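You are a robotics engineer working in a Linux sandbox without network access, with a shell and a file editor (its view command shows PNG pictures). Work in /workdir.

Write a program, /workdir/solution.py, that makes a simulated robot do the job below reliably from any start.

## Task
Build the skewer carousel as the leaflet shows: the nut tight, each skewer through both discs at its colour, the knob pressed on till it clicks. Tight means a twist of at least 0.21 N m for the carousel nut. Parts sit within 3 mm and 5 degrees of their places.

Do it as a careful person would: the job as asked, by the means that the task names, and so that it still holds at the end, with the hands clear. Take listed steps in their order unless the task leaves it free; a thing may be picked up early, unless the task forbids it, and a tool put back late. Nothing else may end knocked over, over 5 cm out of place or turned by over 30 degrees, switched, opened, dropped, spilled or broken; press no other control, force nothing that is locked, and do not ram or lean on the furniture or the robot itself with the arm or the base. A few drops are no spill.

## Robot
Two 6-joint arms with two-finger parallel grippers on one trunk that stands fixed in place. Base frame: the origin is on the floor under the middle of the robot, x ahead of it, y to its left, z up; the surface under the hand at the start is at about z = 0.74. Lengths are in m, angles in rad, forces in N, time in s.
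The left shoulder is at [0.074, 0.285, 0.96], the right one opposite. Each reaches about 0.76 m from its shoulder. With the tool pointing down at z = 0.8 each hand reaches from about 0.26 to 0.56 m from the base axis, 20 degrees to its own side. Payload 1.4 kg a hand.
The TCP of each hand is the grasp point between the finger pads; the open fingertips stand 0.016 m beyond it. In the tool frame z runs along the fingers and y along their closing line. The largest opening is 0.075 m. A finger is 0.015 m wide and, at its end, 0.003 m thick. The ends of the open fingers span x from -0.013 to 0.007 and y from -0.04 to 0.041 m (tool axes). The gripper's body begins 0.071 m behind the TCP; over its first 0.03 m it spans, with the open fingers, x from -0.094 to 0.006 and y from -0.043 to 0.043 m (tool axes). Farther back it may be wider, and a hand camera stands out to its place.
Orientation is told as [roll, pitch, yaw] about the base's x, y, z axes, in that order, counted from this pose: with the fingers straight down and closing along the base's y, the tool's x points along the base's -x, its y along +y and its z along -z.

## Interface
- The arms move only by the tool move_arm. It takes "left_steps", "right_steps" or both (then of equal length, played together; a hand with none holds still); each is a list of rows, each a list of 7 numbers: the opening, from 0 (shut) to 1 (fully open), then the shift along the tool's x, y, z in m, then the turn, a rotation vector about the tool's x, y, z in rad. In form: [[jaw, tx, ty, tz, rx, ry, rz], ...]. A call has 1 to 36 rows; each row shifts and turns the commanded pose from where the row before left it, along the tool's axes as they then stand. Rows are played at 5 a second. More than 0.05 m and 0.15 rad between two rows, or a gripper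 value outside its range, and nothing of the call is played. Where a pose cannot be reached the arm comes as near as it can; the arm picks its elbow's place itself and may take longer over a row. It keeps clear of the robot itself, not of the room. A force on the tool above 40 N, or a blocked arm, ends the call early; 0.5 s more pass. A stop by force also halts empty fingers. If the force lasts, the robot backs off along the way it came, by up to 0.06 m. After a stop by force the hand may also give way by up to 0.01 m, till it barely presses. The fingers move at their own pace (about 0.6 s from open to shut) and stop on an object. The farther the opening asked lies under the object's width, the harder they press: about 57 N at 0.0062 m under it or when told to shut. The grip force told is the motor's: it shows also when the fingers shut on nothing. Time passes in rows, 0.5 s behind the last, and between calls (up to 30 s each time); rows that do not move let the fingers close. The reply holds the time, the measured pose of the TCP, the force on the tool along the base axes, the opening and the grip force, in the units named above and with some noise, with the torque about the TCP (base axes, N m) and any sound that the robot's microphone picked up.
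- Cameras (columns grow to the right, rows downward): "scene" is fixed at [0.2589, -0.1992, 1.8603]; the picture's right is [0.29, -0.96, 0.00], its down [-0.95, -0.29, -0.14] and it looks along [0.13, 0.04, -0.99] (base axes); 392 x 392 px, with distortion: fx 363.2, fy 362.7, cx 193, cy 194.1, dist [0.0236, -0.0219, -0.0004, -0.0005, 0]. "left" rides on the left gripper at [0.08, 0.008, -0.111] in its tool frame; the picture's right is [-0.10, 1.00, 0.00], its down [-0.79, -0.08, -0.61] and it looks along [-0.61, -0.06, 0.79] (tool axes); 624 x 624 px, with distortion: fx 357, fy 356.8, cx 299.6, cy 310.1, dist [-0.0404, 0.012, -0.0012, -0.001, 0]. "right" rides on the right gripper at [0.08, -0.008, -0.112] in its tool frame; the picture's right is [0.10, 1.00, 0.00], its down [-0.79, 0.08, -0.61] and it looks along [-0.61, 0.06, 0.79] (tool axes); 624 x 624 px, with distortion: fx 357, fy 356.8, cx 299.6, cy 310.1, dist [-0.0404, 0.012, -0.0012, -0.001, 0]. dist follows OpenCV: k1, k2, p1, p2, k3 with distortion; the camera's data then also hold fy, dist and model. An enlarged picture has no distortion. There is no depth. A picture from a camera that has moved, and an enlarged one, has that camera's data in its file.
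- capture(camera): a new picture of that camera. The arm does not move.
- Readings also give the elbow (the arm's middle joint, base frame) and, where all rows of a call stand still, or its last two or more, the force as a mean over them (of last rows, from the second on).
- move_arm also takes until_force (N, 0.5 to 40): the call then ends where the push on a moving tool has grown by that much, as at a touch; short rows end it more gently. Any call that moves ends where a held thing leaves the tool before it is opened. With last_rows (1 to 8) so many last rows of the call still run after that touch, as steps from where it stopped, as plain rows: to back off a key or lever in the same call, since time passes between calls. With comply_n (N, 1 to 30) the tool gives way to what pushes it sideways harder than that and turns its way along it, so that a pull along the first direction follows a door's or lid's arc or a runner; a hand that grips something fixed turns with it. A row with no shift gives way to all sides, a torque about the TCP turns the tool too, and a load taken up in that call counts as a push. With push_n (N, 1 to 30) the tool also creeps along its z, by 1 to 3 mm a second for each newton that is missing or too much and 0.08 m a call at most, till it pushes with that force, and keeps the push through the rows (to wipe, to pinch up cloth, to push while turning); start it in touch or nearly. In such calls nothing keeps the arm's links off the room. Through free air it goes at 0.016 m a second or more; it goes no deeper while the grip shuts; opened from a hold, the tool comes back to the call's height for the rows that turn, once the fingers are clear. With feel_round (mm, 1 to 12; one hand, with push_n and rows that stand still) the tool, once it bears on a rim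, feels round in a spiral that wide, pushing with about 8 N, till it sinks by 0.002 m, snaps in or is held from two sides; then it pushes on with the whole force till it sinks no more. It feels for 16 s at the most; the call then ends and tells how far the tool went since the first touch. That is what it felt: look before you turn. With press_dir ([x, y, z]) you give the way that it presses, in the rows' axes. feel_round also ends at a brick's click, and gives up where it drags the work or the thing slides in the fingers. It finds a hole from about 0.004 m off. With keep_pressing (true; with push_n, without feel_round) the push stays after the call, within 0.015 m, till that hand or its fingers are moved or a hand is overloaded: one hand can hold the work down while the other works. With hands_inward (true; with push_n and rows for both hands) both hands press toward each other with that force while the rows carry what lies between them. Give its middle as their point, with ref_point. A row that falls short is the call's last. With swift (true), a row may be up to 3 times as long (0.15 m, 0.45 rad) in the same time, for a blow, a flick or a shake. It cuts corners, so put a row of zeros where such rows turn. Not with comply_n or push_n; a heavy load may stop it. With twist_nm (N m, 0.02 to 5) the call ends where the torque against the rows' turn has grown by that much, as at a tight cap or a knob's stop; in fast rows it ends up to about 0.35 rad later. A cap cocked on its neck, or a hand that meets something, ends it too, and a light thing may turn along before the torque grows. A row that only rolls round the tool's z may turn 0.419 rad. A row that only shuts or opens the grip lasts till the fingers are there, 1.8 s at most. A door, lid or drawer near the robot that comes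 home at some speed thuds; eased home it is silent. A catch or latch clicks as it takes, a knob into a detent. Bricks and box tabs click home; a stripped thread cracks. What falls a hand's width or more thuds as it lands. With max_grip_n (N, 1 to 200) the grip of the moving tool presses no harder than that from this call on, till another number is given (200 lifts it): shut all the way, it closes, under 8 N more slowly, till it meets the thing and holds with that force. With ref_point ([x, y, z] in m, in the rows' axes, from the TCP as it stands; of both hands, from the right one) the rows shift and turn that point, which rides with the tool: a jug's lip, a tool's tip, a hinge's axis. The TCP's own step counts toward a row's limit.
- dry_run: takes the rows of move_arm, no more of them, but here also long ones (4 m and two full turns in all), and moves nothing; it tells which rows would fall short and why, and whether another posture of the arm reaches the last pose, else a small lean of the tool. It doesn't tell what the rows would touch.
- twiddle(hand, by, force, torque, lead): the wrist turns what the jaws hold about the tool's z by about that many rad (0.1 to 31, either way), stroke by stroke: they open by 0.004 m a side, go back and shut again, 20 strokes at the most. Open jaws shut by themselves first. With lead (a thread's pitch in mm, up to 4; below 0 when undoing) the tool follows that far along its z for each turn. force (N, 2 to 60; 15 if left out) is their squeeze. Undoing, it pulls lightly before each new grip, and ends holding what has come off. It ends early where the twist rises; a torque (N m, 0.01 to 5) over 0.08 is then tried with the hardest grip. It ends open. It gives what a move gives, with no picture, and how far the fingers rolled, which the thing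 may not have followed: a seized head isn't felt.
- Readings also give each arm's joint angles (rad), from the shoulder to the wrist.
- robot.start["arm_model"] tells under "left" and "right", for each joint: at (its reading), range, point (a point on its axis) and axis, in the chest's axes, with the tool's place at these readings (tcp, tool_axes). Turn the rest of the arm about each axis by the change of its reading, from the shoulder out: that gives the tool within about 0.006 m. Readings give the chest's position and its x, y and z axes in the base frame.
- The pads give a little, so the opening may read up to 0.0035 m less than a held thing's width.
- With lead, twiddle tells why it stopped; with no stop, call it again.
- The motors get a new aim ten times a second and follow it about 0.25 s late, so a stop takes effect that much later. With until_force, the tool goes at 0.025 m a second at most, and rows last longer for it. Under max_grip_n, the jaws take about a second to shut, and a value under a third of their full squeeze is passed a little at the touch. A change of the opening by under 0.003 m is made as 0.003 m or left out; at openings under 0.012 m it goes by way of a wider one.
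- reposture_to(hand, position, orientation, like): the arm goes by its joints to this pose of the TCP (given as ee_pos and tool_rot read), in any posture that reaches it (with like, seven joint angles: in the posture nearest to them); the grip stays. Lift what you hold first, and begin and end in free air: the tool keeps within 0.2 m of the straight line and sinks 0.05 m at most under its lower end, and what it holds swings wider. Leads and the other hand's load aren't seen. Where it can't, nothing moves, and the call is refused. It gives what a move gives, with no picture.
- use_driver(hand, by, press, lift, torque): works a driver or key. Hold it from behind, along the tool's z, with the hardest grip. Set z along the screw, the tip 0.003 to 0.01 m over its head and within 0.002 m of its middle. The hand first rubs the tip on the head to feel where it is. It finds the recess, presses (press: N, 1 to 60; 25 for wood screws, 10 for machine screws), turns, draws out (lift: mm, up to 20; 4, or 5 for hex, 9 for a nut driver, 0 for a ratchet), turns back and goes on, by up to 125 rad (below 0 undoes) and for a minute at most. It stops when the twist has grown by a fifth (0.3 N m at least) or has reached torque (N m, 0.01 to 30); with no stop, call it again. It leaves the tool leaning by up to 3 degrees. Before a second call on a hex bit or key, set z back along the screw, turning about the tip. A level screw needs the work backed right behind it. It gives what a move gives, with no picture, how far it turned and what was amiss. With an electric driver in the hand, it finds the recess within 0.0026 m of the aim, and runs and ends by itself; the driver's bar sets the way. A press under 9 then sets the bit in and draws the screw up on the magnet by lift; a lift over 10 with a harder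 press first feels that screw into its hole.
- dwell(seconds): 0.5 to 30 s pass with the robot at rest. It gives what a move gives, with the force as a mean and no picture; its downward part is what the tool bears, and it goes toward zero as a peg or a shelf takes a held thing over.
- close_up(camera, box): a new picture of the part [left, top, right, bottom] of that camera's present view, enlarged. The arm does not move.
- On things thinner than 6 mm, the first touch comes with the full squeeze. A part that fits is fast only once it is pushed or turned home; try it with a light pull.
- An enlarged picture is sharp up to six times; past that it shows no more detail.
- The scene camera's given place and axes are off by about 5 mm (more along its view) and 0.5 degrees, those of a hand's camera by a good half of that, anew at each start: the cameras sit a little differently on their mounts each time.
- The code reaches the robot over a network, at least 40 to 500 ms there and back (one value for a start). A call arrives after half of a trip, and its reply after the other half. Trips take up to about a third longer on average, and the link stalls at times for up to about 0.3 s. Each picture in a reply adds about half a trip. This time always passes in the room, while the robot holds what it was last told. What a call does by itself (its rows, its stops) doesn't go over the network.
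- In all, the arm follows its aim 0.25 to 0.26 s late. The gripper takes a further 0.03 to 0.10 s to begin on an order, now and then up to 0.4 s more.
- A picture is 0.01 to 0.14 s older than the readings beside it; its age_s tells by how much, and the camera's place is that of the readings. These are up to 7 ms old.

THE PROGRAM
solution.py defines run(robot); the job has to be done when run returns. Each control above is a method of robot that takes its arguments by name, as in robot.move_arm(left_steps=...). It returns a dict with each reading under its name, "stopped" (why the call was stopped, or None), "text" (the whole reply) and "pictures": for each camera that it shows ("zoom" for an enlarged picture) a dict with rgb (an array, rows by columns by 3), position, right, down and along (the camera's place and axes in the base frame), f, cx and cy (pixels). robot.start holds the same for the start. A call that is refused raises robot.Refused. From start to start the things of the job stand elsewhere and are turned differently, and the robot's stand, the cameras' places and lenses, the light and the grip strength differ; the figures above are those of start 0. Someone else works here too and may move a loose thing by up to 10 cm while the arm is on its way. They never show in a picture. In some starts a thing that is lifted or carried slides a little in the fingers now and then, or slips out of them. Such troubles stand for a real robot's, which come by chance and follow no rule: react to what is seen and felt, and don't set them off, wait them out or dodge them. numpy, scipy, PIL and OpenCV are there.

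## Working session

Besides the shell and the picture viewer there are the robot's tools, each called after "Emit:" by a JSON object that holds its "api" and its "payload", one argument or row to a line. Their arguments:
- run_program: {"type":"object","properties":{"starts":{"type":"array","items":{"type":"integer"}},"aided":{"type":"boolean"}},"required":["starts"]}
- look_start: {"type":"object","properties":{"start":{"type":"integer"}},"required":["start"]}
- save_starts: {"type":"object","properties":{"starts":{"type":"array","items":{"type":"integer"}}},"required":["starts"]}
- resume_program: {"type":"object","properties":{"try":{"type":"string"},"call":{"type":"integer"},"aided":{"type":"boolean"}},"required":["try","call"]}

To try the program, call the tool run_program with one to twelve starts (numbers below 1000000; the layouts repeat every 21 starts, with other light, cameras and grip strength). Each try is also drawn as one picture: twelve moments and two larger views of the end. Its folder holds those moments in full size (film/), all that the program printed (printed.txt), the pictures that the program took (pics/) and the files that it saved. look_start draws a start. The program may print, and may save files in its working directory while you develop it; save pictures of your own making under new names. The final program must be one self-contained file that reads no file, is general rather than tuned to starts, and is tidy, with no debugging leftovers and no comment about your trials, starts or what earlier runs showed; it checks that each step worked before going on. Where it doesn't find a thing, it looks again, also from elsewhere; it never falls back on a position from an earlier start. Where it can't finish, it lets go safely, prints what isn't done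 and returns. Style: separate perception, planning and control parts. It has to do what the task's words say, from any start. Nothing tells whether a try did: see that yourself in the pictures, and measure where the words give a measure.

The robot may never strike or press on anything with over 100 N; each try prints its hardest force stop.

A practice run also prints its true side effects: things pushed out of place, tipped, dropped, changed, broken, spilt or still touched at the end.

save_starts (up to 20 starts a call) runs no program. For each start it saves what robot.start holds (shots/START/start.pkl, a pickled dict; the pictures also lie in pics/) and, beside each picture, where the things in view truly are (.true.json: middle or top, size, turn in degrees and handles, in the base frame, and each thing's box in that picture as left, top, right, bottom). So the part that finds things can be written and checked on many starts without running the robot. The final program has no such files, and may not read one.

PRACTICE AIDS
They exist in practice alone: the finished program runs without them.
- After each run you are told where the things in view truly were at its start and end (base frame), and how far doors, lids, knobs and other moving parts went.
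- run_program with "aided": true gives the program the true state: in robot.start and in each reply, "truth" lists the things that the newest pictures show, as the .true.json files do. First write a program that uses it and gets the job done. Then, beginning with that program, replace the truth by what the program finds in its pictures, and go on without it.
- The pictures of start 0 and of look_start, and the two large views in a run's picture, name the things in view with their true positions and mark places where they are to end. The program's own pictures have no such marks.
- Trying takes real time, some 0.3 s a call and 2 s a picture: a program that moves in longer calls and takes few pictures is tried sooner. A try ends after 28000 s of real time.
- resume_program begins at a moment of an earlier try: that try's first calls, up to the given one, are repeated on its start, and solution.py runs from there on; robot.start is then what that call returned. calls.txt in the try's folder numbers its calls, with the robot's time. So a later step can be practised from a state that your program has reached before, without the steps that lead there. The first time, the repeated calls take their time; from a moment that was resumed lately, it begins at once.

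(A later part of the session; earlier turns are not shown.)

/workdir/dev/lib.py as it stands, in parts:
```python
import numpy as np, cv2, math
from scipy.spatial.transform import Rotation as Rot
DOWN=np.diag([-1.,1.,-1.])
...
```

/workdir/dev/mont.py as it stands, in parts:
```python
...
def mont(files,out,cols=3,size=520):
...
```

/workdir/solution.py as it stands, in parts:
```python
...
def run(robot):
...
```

View /workdir/pics/m.png

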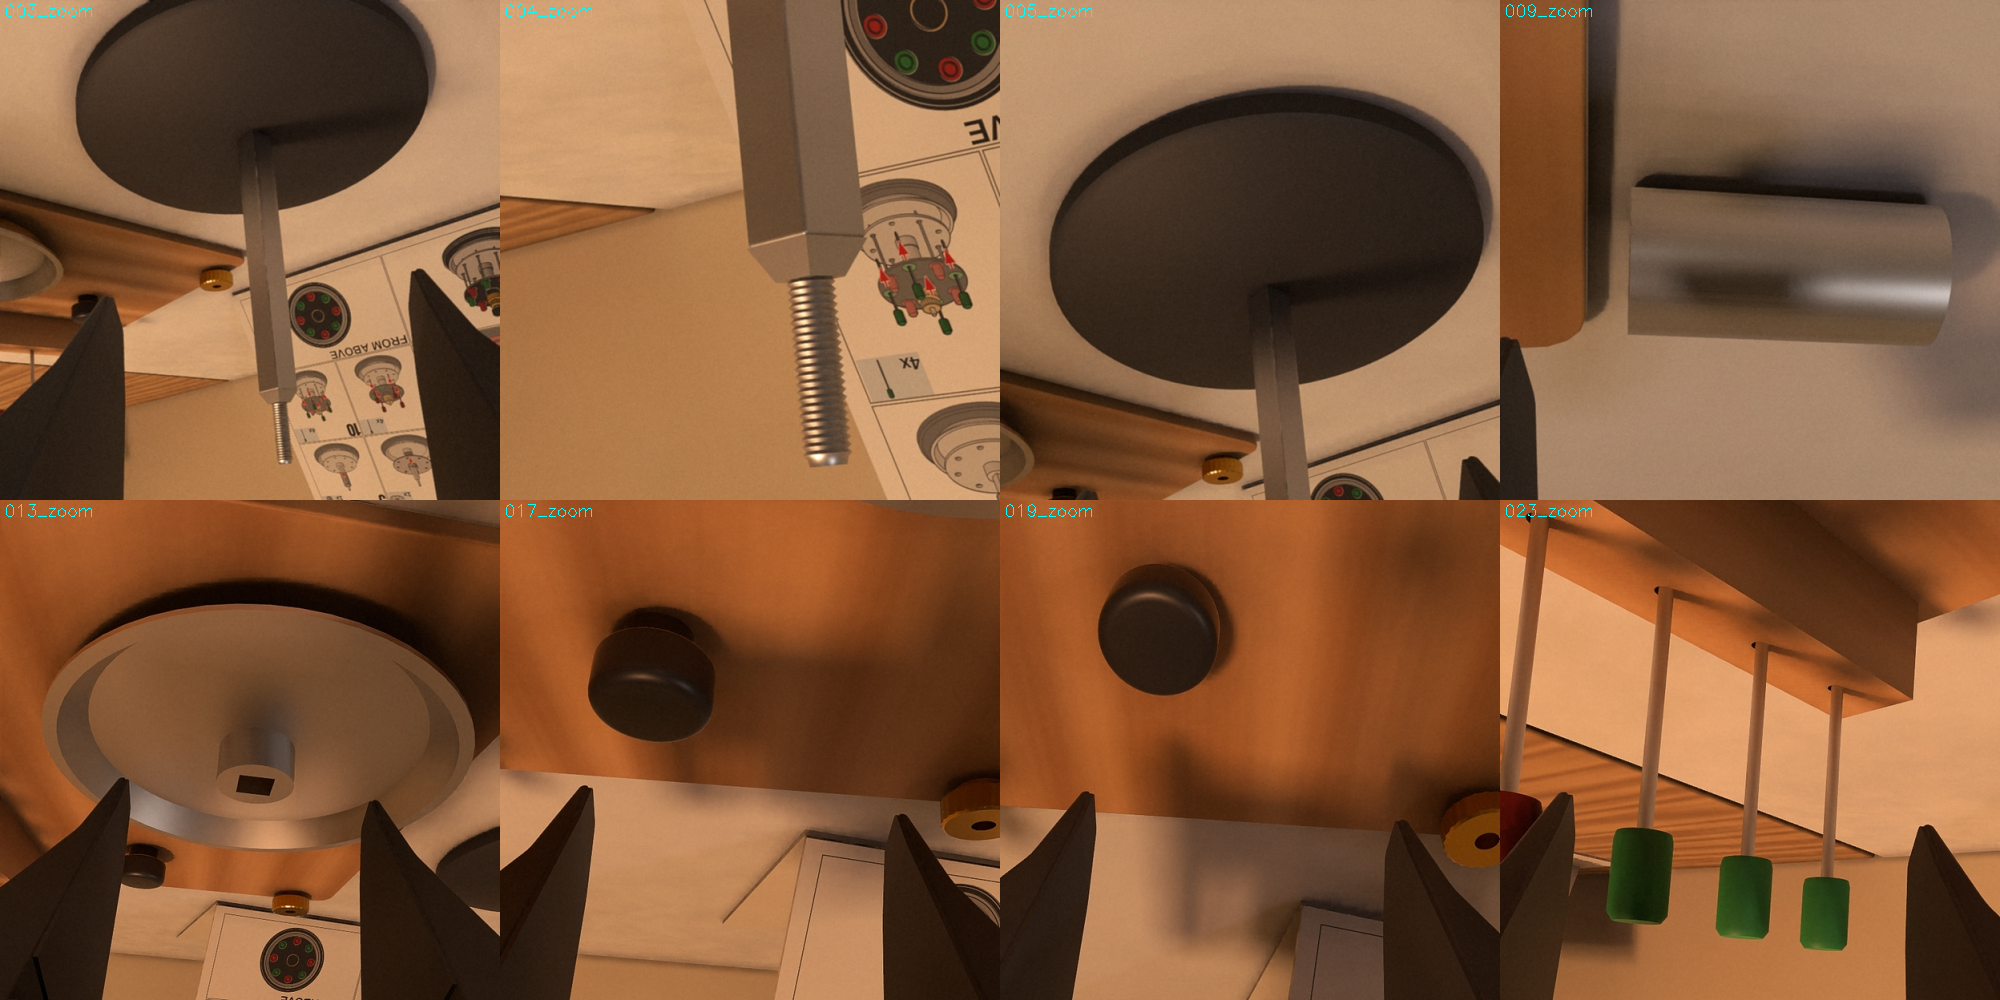

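```bash
mkdir -p /workdir/src; cd /workdir/src; cat > a_geometry.py <<'E'
import math
import time

import cv2
import numpy as np
from scipy.spatial.transform import Rotation

# ======================================================================================
# Geometry: poses are 4 x 4 matrices, lengths are metres, angles are radians
# ======================================================================================

MM = 0.001
DEG = math.pi / 180
UP = np.array([0.0, 0.0, 1.0])
FINGERS_DOWN = np.diag([-1.0, 1.0, -1.0])
norm = np.linalg.norm


def unit(v):
    v = np.asarray(v, float)
    return v / np.maximum(norm(v, axis=-1, keepdims=True), 1e-12)


def turn(vector):
    """Rotation matrix of a rotation vector."""
    return cv2.Rodrigues(np.asarray(vector, float))[0]


def turn_vector(R):
    return Rotation.from_matrix(R).as_rotvec()


def rot_x(a):
    return turn([a, 0, 0])


def rot_y(a):
    return turn([0, a, 0])


def rot_z(a):
    return turn([0, 0, a])


def turn_onto(a, b):
    """The smallest rotation that takes direction a to direction b."""
    axis = np.cross(a, b)
    return turn(unit(axis) * math.atan2(norm(axis), np.dot(a, b)))


def pose(R=np.eye(3), p=(0, 0, 0)):
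    T = np.eye(4)
    T[:3, :3], T[:3, 3] = R, p
    return T


def shift(x=0.0, y=0.0, z=0.0):
    return pose(p=(x, y, z))


def inverse(T):
    return pose(T[:3, :3].T, -T[:3, :3].T @ T[:3, 3])


def apply(T, points):
    return np.asarray(points, float) @ T[:3, :3].T + T[:3, 3]


def twist(d):
    """Pose of a small motion (shift, rotation vector)."""
    return pose(turn(d[3:]), d[:3])


def difference(A, B):
    """Shift and rotation vector that lead from pose A to pose B, in A's axes."""
    D = inverse(A) @ B
    return np.r_[D[:3, 3], turn_vector(D[:3, :3])]


def blend(A, B, share):
    return A @ twist(difference(A, B) * share)


def wrap(a, period=2 * math.pi):
    return (a + period / 2) % period - period / 2


def heading(v):
    return math.atan2(v[1], v[0])


def tilt_of(T):
    return math.acos(np.clip(T[2, 2], -1, 1))


def yaw_of(T):
    """Turn about the vertical that is left once the pose's z axis is set upright."""
    return heading((turn_onto(T[:3, 2], UP) @ T[:3, :3])[:, 0])


def upright(p, yaw=0.0):
    return pose(rot_z(yaw), p)


def tool_pose(p, yaw=0.0, lean=0.0):
    """Tool with a level closing line; the fingers lean from straight down toward the heading yaw."""
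    return pose(rot_z(yaw) @ rot_y(-lean) @ FINGERS_DOWN, p)
E
cat > c_fit.py <<'E'


# ======================================================================================
# Perception: outlines of shapes, and fitting them to pictures
# ======================================================================================

class Shape:
    """A body of revolution about z, with further edges.

    profile: (radius, height, flags) rows; 'e' marks a circular edge, 's' a wall (up to the next row)
    whose silhouette shows, 'o' a wall that hides nothing. lines: straight edges. spots: level circles
    (x, y, z, radius). bar: a square bar, as (half width, height) rows.
    """

    def __init__(self, profile, lines=(), spots=(), bar=()):
        rows = [(r * MM, z * MM, flags) for r, z, flags in profile]
        pairs = list(zip(rows, rows[1:]))
        self.circles = [(0, 0, z, r) for r, z, flags in rows if 'e' in flags]
        self.circles += [tuple(np.array(s) * MM) for s in spots]
        self.walls = [(a[0], a[1], b[0], b[1]) for a, b in pairs if 's' in a[2]]
        self.skin = np.array([(a[0], a[1], b[0], b[1]) for a, b in pairs if 'o' not in a[2]])
        self.lines = [np.array(l, float) * MM for l in lines]
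        self.bar = [(w * MM, z * MM) for w, z in bar]
        self.radius = max(r for r, _, _ in rows)
        self.height = max(z for _, z, _ in rows)

    def segments(self, eye):
        """Straight edges and silhouettes as seen from eye."""
        found = list(self.lines)
        rho, towards = math.hypot(eye[0], eye[1]), heading(eye)
        for r0, z0, r1, z1 in self.walls:
            r_at_eye = r0 + (r1 - r0) * (eye[2] - z0) / (z1 - z0)
            if abs(r_at_eye) < rho:
                for side in (-1, 1):
                    a = towards + side * math.acos(r_at_eye / rho)
                    c, s = math.cos(a), math.sin(a)
                    found.append(np.array([[r0 * c, r0 * s, z0], [r1 * c, r1 * s, z1]]))
        for (w0, z0), (w1, z1) in zip(self.bar, self.bar[1:]):
            w_at_eye = w0 + (w1 - w0) * (eye[2] - z0) / (z1 - z0)
            for sx, sy in ((1, 1), (-1, 1), (-1, -1), (1, -1)):
                if max(sx * eye[0], sy * eye[1]) > w_at_eye:
                    found.append(np.array([[sx * w0, sy * w0, z0], [sx * w1, sy * w1, z1]]))
                nx, ny = (sx + sy) / 2, (sy - sx) / 2
                if nx * eye[0] + ny * eye[1] > w_at_eye:
                    found.append(np.array([[sx * w1, sy * w1, z1], [sy * w1, -sx * w1, z1]]))
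        return found

    def outline(self, eye, spacing):
        """Points on all edges, their tangents, and the number of the edge that each lies on."""
        points, tangents = [], []
        for x, y, z, r in self.circles:
            a = np.linspace(0, 2 * math.pi, max(10, int(2 * math.pi * r / spacing)), endpoint=False)
            points.append(np.stack([x + r * np.cos(a), y + r * np.sin(a), z + 0 * a], 1))
            tangents.append(np.stack([-np.sin(a), np.cos(a), 0 * a], 1))
        for a, b in self.segments(eye):
            n = max(2, int(norm(b - a) / spacing))
            points.append(a + (b - a) * ((np.arange(n) + 0.75) / (n + 0.5))[:, None])
            tangents.append(np.tile(unit(b - a), (n, 1)))
        edge = np.concatenate([np.full(len(p), i) for i, p in enumerate(points)])
        return np.concatenate(points), np.concatenate(tangents), edge

    def hides(self, points, eye):
        """Which of the points the body hides from eye."""
        ray = eye - points
        length = norm(ray, axis=1)[:, None]
        ray = ray / length
        x, y, z = (points[:, i:i + 1] for i in range(3))
        dx, dy, dz = (ray[:, i:i + 1] for i in range(3))
        r0, z0, r1, z1 = self.skin.T
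        level = np.abs(z1 - z0) < 1e-7
        slope = (r1 - r0) / np.where(level, 1, z1 - z0)
        r = r0 + slope * (z - z0)
        a, b = dx * dx + dy * dy - (slope * dz) ** 2, x * dx + y * dy - r * slope * dz
        c = x * x + y * y - r * r
        with np.errstate(invalid='ignore', divide='ignore'):
            t = (z0 - z) / dz
            reach = np.hypot(x + t * dx, y + t * dy)
            hit = level & (t > MM) & (t < length) & ((reach - r0) * (reach - r1) < 0)
            for sign in (-1, 1):
                t = (-b + sign * np.sqrt(b * b - a * c)) / a
                hit |= ~level & (t > MM) & (t < length) & ((z + t * dz - z0) * (z + t * dz - z1) < 0)
        return hit.any(1)


class Block:
    """A convex body given by its corners; it only serves to hide things."""

    def __init__(self, corners):
        self.planes = ConvexHull(np.array(corners, float)).equations

    def hides(self, points, eye):
        start = points @ self.planes[:, :3].T + self.planes[:, 3]
        rate = (eye - points) @ self.planes[:, :3].T
        t = -start / np.where(np.abs(rate) < 1e-12, 1e-12, rate)
        enter = np.where(rate < 0, t, 0).max(1)
        leave = np.where(rate < 0, 1, t).min(1)
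        return enter < leave


class Picture:
    """An undistorted picture with its pinhole camera, and the camera's pose as the robot reads it."""

    def __init__(self, data):
        self.rgb = data['rgb']
        self.f, self.centre = float(data['f']), np.array([data['cx'], data['cy']], float)
        u, _, v = np.linalg.svd(np.array([data['right'], data['down'], data['along']], float).T)
        self.camera = pose(u @ v, data['position'])
        self.size = np.array(self.rgb.shape[1::-1])
        self._tones = {}

    def tones(self, blur):
        """The picture on a logarithmic scale, so that edges in shade count as edges in light do."""
        if blur not in self._tones:
            smooth = cv2.GaussianBlur(self.rgb.astype(np.float32), (0, 0), blur)
            self._tones[blur] = np.log(smooth + 16)
        return self._tones[blur]

    def project(self, X):
        X = np.asarray(X, float)
        return X[..., :2] / np.maximum(X[..., 2:], 1e-6) * self.f + self.centre

    def ray(self, pixel):
        xy = (np.asarray(pixel, float) - self.centre) / self.f
        return unit(np.concatenate([xy, np.ones_like(xy[..., :1])], -1))

    def inside(self, pixels, margin=0):
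        return ((pixels >= margin) & (pixels <= self.size - 1 - margin)).all(-1)

    def colours(self, pixels):
        pixels = np.asarray(pixels, np.float32).reshape(1, -1, 2)
        return np.exp(cv2.remap(self.tones(1.0), pixels, None, cv2.INTER_LINEAR,
                                borderMode=cv2.BORDER_REPLICATE)[0]) - 16


def hidden(X, screens):
    """Which camera-frame points lie behind one of the screens, given as (body, pose in the camera)."""
    covered = np.zeros(len(X), bool)
    for body, T in screens:
        back = inverse(T)
        covered |= body.hides(apply(back, X), back[:3, 3])
    return covered


class Outline:
    """The visible edge points of a shape at pose T (camera frame) in a picture."""

    def __init__(self, picture, shape, T, screens=(), pitch=7.0):
        eye = inverse(T)[:3, 3]
        distance = norm(eye - [0, 0, shape.height / 2])
        P, D, edge = shape.outline(eye, pitch * distance / picture.f)
        X = apply(T, P)
        keep = (X[:, 2] > 0.02) & picture.inside(picture.project(X), 4)
        keep[keep] = ~(shape.hides(P[keep], eye) | hidden(X[keep], screens))
        self.points, self.edge, X, D = P[keep], edge[keep], X[keep], D[keep] @ T[:3, :3].T
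        self.pixels = picture.project(X)
        slant = X[:, :2] / X[:, 2:]
        along = D[:, :2] - slant * D[:, 2:]
        self.weight = np.clip(norm(along, axis=1), 0.15, 1.0)
        self.tangent = unit(along)
        self.normal = self.tangent[:, ::-1] * [-1, 1]
        rate = np.c_[self.normal, -(self.normal * slant).sum(1)] * (picture.f / X[:, 2:]) @ T[:3, :3]
        self.jacobian = np.c_[rate, np.cross(self.points, rate)]

    def responses(self, picture, reach):
        """Offsets along the normals, and how clearly the picture has an edge at each of them."""
        stride = max(1.0, reach / 16)
        steps = np.arange(-int(reach / stride) - 2, int(reach / stride) + 3) * stride
        tones = picture.tones(round(max(1.0, 0.8 * stride), 1))
        lanes = []
        for lane in (-2.5, 0.0, 2.5):
            at = (self.pixels + lane * self.tangent)[:, None] + steps[:, None] * self.normal[:, None]
            lanes.append(cv2.remap(tones, at.astype(np.float32), None, cv2.INTER_LINEAR,
                                   borderMode=cv2.BORDER_REPLICATE))
        mean = sum(lanes) / 3
        across = norm(mean[:, 2:] - mean[:, :-2], axis=2) / (2 * stride)
        along = norm(lanes[2] - lanes[0], axis=2)[:, 1:-1] / 5
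        low, mid, high = across[:, :-2], across[:, 1:-1], across[:, 2:]
        peak = (mid >= low) & (mid > high)
        offsets = steps[2:-2] + stride * np.where(peak, (high - low) / (2 * (2 * mid - low - high) + 1e-9), 0)
        grain = 2.5 * np.median(along) + 0.004 / stride
        clarity = peak * mid ** 2 / (mid ** 2 + grain ** 2 + (3 * along[:, 1:-1]) ** 2)
        return offsets, clarity ** 2


class Fit:
    """A fitted pose (camera frame), the share of the outline that lies on edges, and its covariance."""

    def __init__(self, T, score, covariance=None):
        self.T, self.score, self.covariance = T, score, covariance


def spread(shift_sigma, tilt_sigma, yaw_sigma=None):
    """Information matrix of a guess with these uncertainties, in the shape's own axes."""
    shifts = np.broadcast_to(shift_sigma, 3)
    return np.diag(np.r_[shifts, tilt_sigma, tilt_sigma, yaw_sigma or tilt_sigma] ** -2.0)


def fit_shape(pictures, shape, T, information, screens=(), reaches=(12, 6, 3), guess=None):
    """Moves the pose until the shape's outline lies on the edges of pictures taken from one place."""
    guess = T if guess is None else guess
    score, normal = 0.0, information
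    for reach in reaches:
        outlines = [(p, Outline(p, shape, T, screens)) for p in pictures]
        outlines = [(o, *o.responses(p, reach)) for p, o in outlines if len(o.points)]
        if sum(len(o.points) for o, _, _ in outlines) < 12:
            return Fit(T, 0.0)
        J = np.concatenate([o.jacobian for o, _, _ in outlines])
        weight = np.concatenate([o.weight for o, _, _ in outlines])
        offsets, clarity = (np.concatenate([o[i] for o in outlines]) for i in (1, 2))
        away, d = difference(guess, T), np.zeros(6)
        for sigma in np.geomspace(max(0.55 * reach, 1.2), max(0.2 * reach, 0.9), 6):
            miss = offsets - (J @ d)[:, None]
            match = clarity * np.exp(-0.5 * (miss / sigma) ** 2)
            w = weight / (match.sum(1) + 0.15) / (2 * sigma) ** 2
            normal = J.T @ (J * (w * match.sum(1))[:, None]) + information
            d = d + np.linalg.solve(normal, J.T @ (w * (match * miss).sum(1)) - information @ (away + d))
        miss = offsets - (J @ d)[:, None]
        score = float(np.average((clarity * np.exp(-0.5 * (miss / 1.5) ** 2)).max(1), weights=weight))
        T = T @ twist(d)
    return Fit(T, score, np.linalg.inv(normal))


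class EdgeMap:
    """A small copy of a picture that tells, for each of several directions, where such edges run."""

    DIRECTIONS = 12

    def __init__(self, picture, scale):
        self.scale = scale
        small = cv2.resize(picture.tones(1.0), None, fx=1 / scale, fy=1 / scale, interpolation=cv2.INTER_AREA)
        gx, gy = (cv2.Scharr(small, -1, *d) / 32 for d in ((1, 0), (0, 1)))
        xx, yy, xy = (gx * gx).sum(2), (gy * gy).sum(2), (gx * gy).sum(2)
        energy = xx + yy
        clarity = energy / (energy + 6 * np.median(energy) + 0.015 ** 2)
        slope = 0.5 * np.arctan2(2 * xy, xx - yy)
        self.maps = []
        for k in range(self.DIRECTIONS):
            match = (clarity * np.cos(slope - k * math.pi / self.DIRECTIONS) ** 12).astype(np.float32)
            match = cv2.GaussianBlur(cv2.dilate(match, np.ones((2, 2))), (0, 0), 0.8)
            self.maps.append(match - 0.5 * cv2.blur(match, (15, 15)))
        self.maps = np.array(self.maps)

    def scores(self, outline, reach):
        """Match of the outline for every shift of it by up to reach pixels."""
        n = int(reach / self.scale) + 1
        padded = np.pad(self.maps, ((0, 0), (n, n + 2), (n, n + 2)))
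        cells = np.rint((outline.pixels + 0.5) / self.scale).astype(int)
        angles = np.arctan2(outline.normal[:, 1], outline.normal[:, 0])
        layers = np.rint(angles / math.pi * self.DIRECTIONS).astype(int) % self.DIRECTIONS
        total = np.zeros((2 * n + 1, 2 * n + 1), np.float32)
        for (u, v), k, w in zip(cells, layers, outline.weight):
            total += np.float32(w) * padded[k, v:v + 2 * n + 1, u:u + 2 * n + 1]
        return total / max(outline.weight.sum(), 1e-6), n


def search_shape(pictures, shape, guesses, slack, information, screens=(), tries=4):
    """Fits of the shape, best first, near the guessed poses; slack is how far aside it may lie."""
    picture = pictures[0]
    middle = np.array([0, 0, shape.height / 2])
    pixels_per_metre = picture.f / norm(apply(guesses[0], middle))
    scale = float(np.clip(pixels_per_metre * shape.radius / 22, 1.5, 4.0))
    edges, starts = EdgeMap(picture, scale), []
    for T in guesses:
        outline = Outline(picture, shape, T, screens, pitch=3.5 * scale)
        if len(outline.points) < 10:
            continue
        scores, n = edges.scores(outline, slack * pixels_per_metre)
        at = picture.project(apply(T, middle))
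        for _ in range(2):
            v, u = np.unravel_index(scores.argmax(), scores.shape)
            swing = turn_onto(picture.ray(at), picture.ray(at + (np.array([u, v]) - n) * scale))
            starts.append((scores[v, u], pose(swing) @ T))
            scores[max(0, v - 4):v + 5, max(0, u - 4):u + 5] = -1
    starts.sort(key=lambda s: -s[0])
    reaches = (4 * scale, 2.5 * scale, 1.5 * scale + 1, 3)
    fits = [fit_shape(pictures, shape, T, information, screens, reaches) for _, T in starts[:tries]]
    return sorted(fits, key=lambda f: -f.score) or [Fit(guesses[0], 0.0)]
E
sed -i 's/^from scipy.spatial.transform import Rotation/from scipy.spatial import ConvexHull\nfrom scipy.spatial.transform import Rotation/' a_geometry.py
cat > /workdir/dev/viz.py <<'E'
import json,glob,cv2,numpy as np,os
def load_src(*names,g=None):
    g={} if g is None else g
    for n in names: exec(compile(open('/workdir/src/'+n+'.py').read(),n,'exec'),g)
    return g
def rundir(d):
    return sorted(glob.glob('/workdir/runs/*'),key=os.path.getmtime)[-1] if d=='-' else glob.glob('/workdir/runs/'+d+'*')[0]
def picdata(run,n):
    f=glob.glob(rundir(run)+'/pics/%03d_*.png'%n)[0]
    d=json.load(open(f[:-4]+'.json')); d['rgb']=cv2.imread(f)[:,:,::-1].copy(); return d
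def draw(im,pix,col=(0,255,0),k=1):
    for p in pix: cv2.circle(im,(int(p[0]*16*k+8*(k-1)),int(p[1]*16*k+8*(k-1))),18,col,-1,cv2.LINE_AA,4)
    return im
def bright(rgb): return (255*(rgb[:,:,::-1]/255.)**0.7).astype(np.uint8).copy()
E
cat > /workdir/dev/measure.py <<'E'
import sys; sys.path.insert(0,'/workdir/dev')
from viz import *; from mont import mont
load_src('a_geometry','c_fit',g=globals())
np.set_printoptions(precision=4,suppress=True,linewidth=200)
def square(h,z): 
    c=[(h,h,z),(-h,h,z),(-h,-h,z),(h,-h,z)]; return [(c[i],c[(i+1)%4]) for i in range(4)]
def ringp(R,z,r,a0=0): return [(R*math.cos(a0+k*math.pi/4),R*math.sin(a0+k*math.pi/4),z,r) for k in range(8)]
M={}
M['black']=(lambda t,hub,h,R,r,rr:Shape([(0,0,''),(70,0,'e'),(70,t,'e'),(hub,t,'es'),(hub,20,'e'),(0,20,'')],square(h,20),ringp(R,t,r)+ringp(R,t,rr)),[4,15,7,54,3.3,11])
M['silver']=(lambda t,hub,h,R,r:Shape([(0,0,''),(70,0,'e'),(70,t,'e'),(hub,t,'es'),(hub,20,'e'),(0,20,'')],square(h,20),ringp(R,t,r)),[4,15,7,54,4.5])
M['short']=(lambda H,h:Shape([(0,0,''),(15,0,'es'),(15,H,'e'),(0,H,'')],square(h,H)),[16,7])
M['long']=(lambda H,h:Shape([(0,0,''),(14,0,'es'),(14,H,'e'),(0,H,'')],square(h,H)+square(h,0)),[60,7])
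M['collar']=(lambda H,h:Shape([(0,0,''),(18,0,'es'),(18,H,'e'),(0,H,'')],square(h,H)),[14,7])
M['pan']=(lambda H,ri,rb,t,hub,h:Shape([(0,0,''),(68,0,''),(83,H-2,''),(83,H,'e'),(ri,H,'e'),(rb,t,'e'),(hub,t,'es'),(hub,20,'e'),(0,20,'')],square(h,20)),[16,78,68,3,15,7]) 
M['nut']=(lambda r,H,rt,h:Shape([(0,0,''),(r,0,'es'),(r,H-1,''),(rt,H,'e'),(0,H,'')],[],[(0,0,H,h)]),[14.7,15,14,4.2])
M['foot']=(lambda t,w,z1,w2,z2,r,R,H:Shape([(0,0,''),(R,0,'e'),(R,t,'e'),(w-.3,t,''),(w-.3,z1,''),(w2-.3,z2,''),(r,z2,'s'),(r,H-1.5,''),(r-1,H,'e'),(0,H,'')],bar=[(w,t),(w,z1),(w2,z2)]),[8,6.5,148,4,155,3.8,94,190])
def calib(name,views,free=None,its=4):
    fn,p=M[name]; p=np.array(p,float); Ts=[];PP=[]
    free=range(len(p)) if free is None else free
    for (run,ns,X,yaw,*rest) in views:
        pics=[Picture(picdata(run,n)) for n in ns]; PP.append(pics)
        sh=fn(*p); Ws=[upright(X,(yaw+k)*DEG) for k in (-4,0,4)] if not rest else rest[0]
        f=search_shape(pics,sh,[inverse(pics[0].camera)@W for W in Ws],0.03,spread(0.03,0.1,0.2),tries=6)[0]; Ts.append(f.T)
    for it in range(its):
        reach=[10,6,4,3,3,3][it]
        for inner in range(4):
            sh=fn(*p); A=[];b=[]
            for i,(pics,T) in enumerate(zip(PP,Ts)):
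                for pic in pics:
                    o=Outline(pic,sh,T,pitch=4); off,cl=o.responses(pic,reach)
                    m=cl*np.exp(-0.5*(off/(reach*.45))**2); w=m.sum(1)/(m.sum(1)+.15); e=(m*off).sum(1)/(m.sum(1)+1e-9)
                    Jp=np.zeros((len(e),len(p)+6*len(Ts)))
                    eye=inverse(T)[:3,3]
                    from scipy.spatial import cKDTree
                    for j in free:
                        q=p.copy(); q[j]+=0.05; P2,_,ed=fn(*q).outline(eye,0.00003)
                        for g in np.unique(o.edge):
                            k=o.edge==g; Q=P2[ed==g]
                            if len(Q)==0: continue
                            dd=Q[cKDTree(Q).query(o.points[k])[1]]-o.points[k]
                            Jp[k,j]=(o.jacobian[k,:3]*dd).sum(1)/0.05
                    Jp[:,len(p)+6*i:len(p)+6*i+6]=o.jacobian
                    A.append(Jp*np.sqrt(w)[:,None]); b.append(e*np.sqrt(w))
            A=np.vstack(A); b=np.concatenate(b); N=A.T@A+np.diag(np.r_[np.ones(len(p))*.3,np.ones(6*len(Ts))*10])
            d=np.linalg.solve(N,A.T@b); p+=d[:len(p)]
            Ts=[T@twist(d[len(p)+6*i:len(p)+6*i+6]) for i,T in enumerate(Ts)]
    print(name,dict(zip(fn.__code__.co_varnames,np.round(p,2).tolist())))
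    ims=[]
    for pics,T,v in zip(PP,Ts,views):
        f=fit_shape(pics,fn(*p),T,spread(1,1,.2),reaches=(3,)); W=pics[0].camera@f.T
        print('   ',v[:2],'score %.2f'%f.score,'dpos mm',np.round((W[:3,3]-v[2])*1000,1),'up',np.round(W[:2,2]/DEG,1),'dyaw %.1f'%(yaw_of(W)/DEG-v[3]))
        for pic in pics: ims.append(draw(bright(pic.rgb),Outline(pic,fn(*p),f.T).pixels))
    return ims
if __name__=='__main__':
    ims=[]
    ims+=calib('black',[('005',[3],[0.382,0.259,0.748],-89)])
    ims+=calib('silver',[('005',[17],[0.569,0.256,0.748],-107),('005',[21],[0.569,0.256,0.748],-107)])
    ims+=calib('short',[('005',[10],[0.451,0.41,0.748],-6)],[1])
    ims+=calib('long',[('005',[14],[0.531,0.442,0.748],125)],[1])
    ims+=calib('pan',[('005',[28],[0.41,-0.198,0.748],166),('007',[13],[0.394,-0.255,0.748],-85)])
    ims+=calib('nut',[('005',[31],[0.558,-0.114,0.748],0)],[2,3])
    ims+=calib('foot',[('005',[49,50],[0.423,0.035,0.74],-178),('007',[3,4],[0.476,-0.012,0.74],-86)],[0,1,2,3,4,5,7])
    mont(ims,'/workdir/pics/m.png',4,500)
E
cd /workdir; time python3 dev/measure.py
```

```text
black {'t': 4.61, 'hub': 16.03, 'h': 7.08, 'R': 56.06, 'r': 3.0, 'rr': 11.64}
    ('005', [3]) score 0.92 dpos mm [ 3.8  4.4 -2.9] up [-0.9 -2. ] dyaw 0.4
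silver {'t': 4.04, 'hub': 15.93, 'h': 6.99, 'R': 55.95, 'r': 4.25}
    ('005', [17]) score 0.82 dpos mm [6.9 4.1 1.2] up [-1.4 -1.4] dyaw 1.2
    ('005', [21]) score 0.79 dpos mm [5.2 5.5 7.9] up [-1.4 -0.1] dyaw 1.9
short {'H': 16.0, 'h': 7.14}
    ('005', [10]) score 0.89 dpos mm [ 1.5  8.5 -1.3] up [-0.5 -2.5] dyaw 0.8
long {'H': 60.0, 'h': 7.06}
    ('005', [14]) score 0.82 dpos mm [ 4.1 11.   3. ] up [-0.8 -2.1] dyaw 1.5
pan {'H': 16.03, 'ri': 77.83, 'rb': 68.97, 't': 2.97, 'hub': 15.96, 'h': 7.0}
    ('005', [28]) score 0.88 dpos mm [-12.6  -2.7   3.1] up [ 3.7 -0.6] dyaw 0.3
    ('007', [13]) score 0.70 dpos mm [5.  3.7 1.6] up [-0.9 -0.6] dyaw 0.2
nut {'r': 14.7, 'H': 15.0, 'rt': 14.46, 'h': 4.41}
    ('005', [31]) score 0.54 dpos mm [ -2.6  -2.1 -12.3] up [ 2.9 -0.2] dyaw -4.2
foot {'t': 7.95, 'w': 6.77, 'z1': 146.56, 'w2': 6.75, 'z2': 153.64, 'r': 3.85, 'R': 94.0, 'H': 187.9}
    ('005', [49, 50]) score 0.62 dpos mm [-12.4 -12.3  -9.3] up [3.5 1.3] dyaw 2.5
    ('007', [3, 4]) score 0.65 dpos mm [ 6.   2.1 11.1] up [-1.   2.3] dyaw 2.5
real	0m13.307s
user	0m13.293s
sys	0m0.144s
```

View /workdir/pics/m.png

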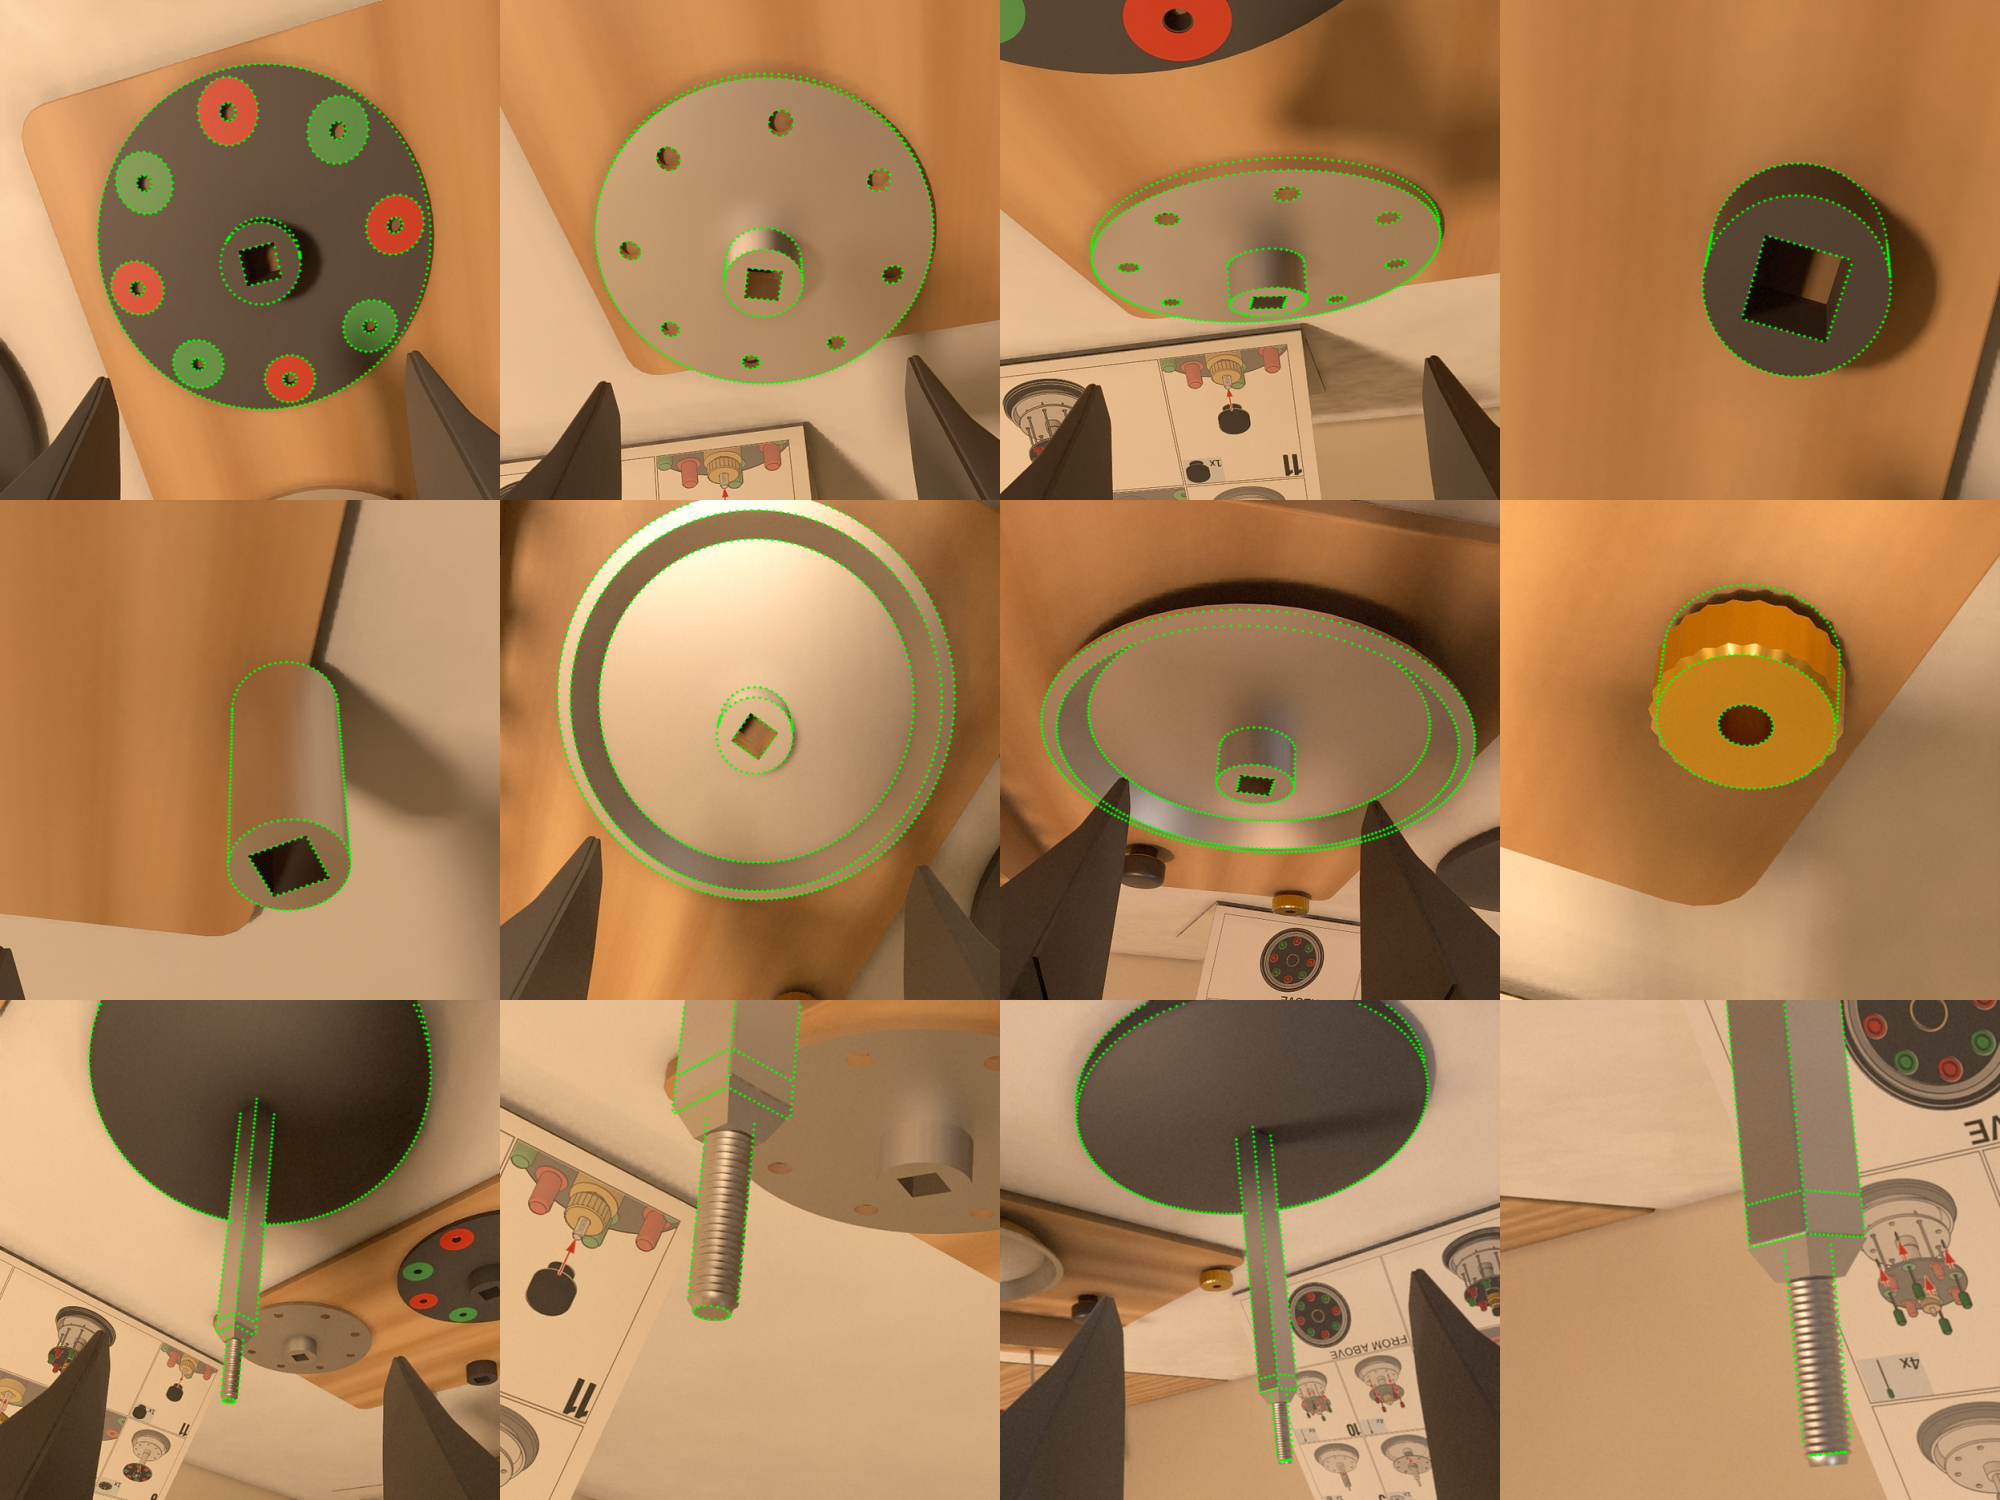

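```bash
cd /workdir; cat > dev/measure2.py <<'E'
from measure import *
M['foot']=(M['foot'][0],[8,6.7,153.5,4.2,160,3.85,94,190])
M['nut']=(lambda r,H,rt,h,c:Shape([(0,0,''),(r-.5,0,''),(r,0.5,'s'),(r,H-c,''),(rt,H,'e'),(0,H,'')],[],[(0,0,H,h)]),[14.7,15,13.6,4.1,1.2])
def knob(rn,z1,r,z2,z3,r4,z4,r5,H,h): return Shape([(0,0,''),(rn,0,'es'),(rn,z1,'es'),(r-1,z2,'s'),(r,z2+1.2,'s'),(r,z3,'s'),(r4,z4,'s'),(r5,H,'o'),(0,H,'')],[],[(0,0,0,h)])
M['knob']=(knob,[9.5,9,15,12,24,14.2,26,12,27,4.2])
def skew(rr,z1,c1,c2,r): return Shape([(0,0,''),(rr,33,'s'),(rr,z1,''),(r-c1,z1,'s'),(r,z1+c1,'s'),(r,122-c2,'s'),(r-c2,122,'e'),(0,122,'')])
M['skewer']=(skew,[2,100,1.3,1.3,7.5])
ims=[]
ims+=calib('foot',[('005',[49,50],[0.423,0.035,0.74],-178),('007',[3,4],[0.476,-0.012,0.74],-86)],[0,1,2,3,4,5,7])[1::2]
ims+=calib('nut',[('005',[31],[0.558,-0.114,0.748],0)],[2,3])
lie=[pose(rot_z(a*DEG)@rot_y(t*DEG),[0.636,-0.193,0.754])@shift(z=-0.014) for a in range(-30,31,10) for t in (70,80,90,100)]
ims+=calib('knob',[('005',[35],[0.636,-0.193,0.754],0,lie),('005',[38],[0.636,-0.193,0.754],0,lie),('007',[17],[0.555,-0.305,0.748],0)],[0,1,3,4,5,6,7,8,9],its=6)
ims+=calib('skewer',[('007',[23],[0.522,-0.392,0.748],0),('007',[23],[0.57,-0.39,0.748],0)],[0,1,2,3])
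mont(ims,'/workdir/pics/m.png',4,500)
E
cd dev; python3 measure2.py
```

```text
foot {'t': 7.9, 'w': 6.76, 'z1': 153.23, 'w2': 4.11, 'z2': 159.89, 'r': 3.78, 'R': 94.0, 'H': 189.73}
    ('005', [49, 50]) score 0.70 dpos mm [-12.5 -12.3 -10. ] up [2.9 0.8] dyaw 2.0
    ('007', [3, 4]) score 0.69 dpos mm [ 6.   2.2 11.1] up [-1.   2.4] dyaw 2.5
nut {'r': 14.7, 'H': 15.0, 'rt': 13.64, 'h': 4.16, 'c': 1.2}
    ('005', [31]) score 0.71 dpos mm [-11.1  -5.5  -2.5] up [ 3.3 -0.4] dyaw 4.2
knob {'rn': 9.11, 'z1': 7.74, 'r': 15.0, 'z2': 10.1, 'z3': 21.22, 'r4': 13.5, 'z4': 23.24, 'r5': 10.7, 'H': 24.03, 'h': 1.89}
    ('005', [35]) score 0.54 dpos mm [-24.3  -4.6  -4.3] up [48.2  5.8] dyaw 8.3
    ('005', [38]) score 0.38 dpos mm [-27.7  -5.5 -13.3] up [52.3  8. ] dyaw 9.0
    ('007', [17]) score 0.55 dpos mm [-19.4   5.1   5.8] up [1.6 0.5] dyaw 0.6
skewer {'rr': 1.95, 'z1': 99.58, 'c1': 0.88, 'c2': 1.77, 'r': 7.5}
    ('007', [23]) score 0.79 dpos mm [ 6.  -5.8  1.5] up [-0.9  1. ] dyaw 4.2
    ('007', [23]) score 0.77 dpos mm [-10.3  -0.7   2.2] up [ 1.9 -1.5] dyaw -5.8
```

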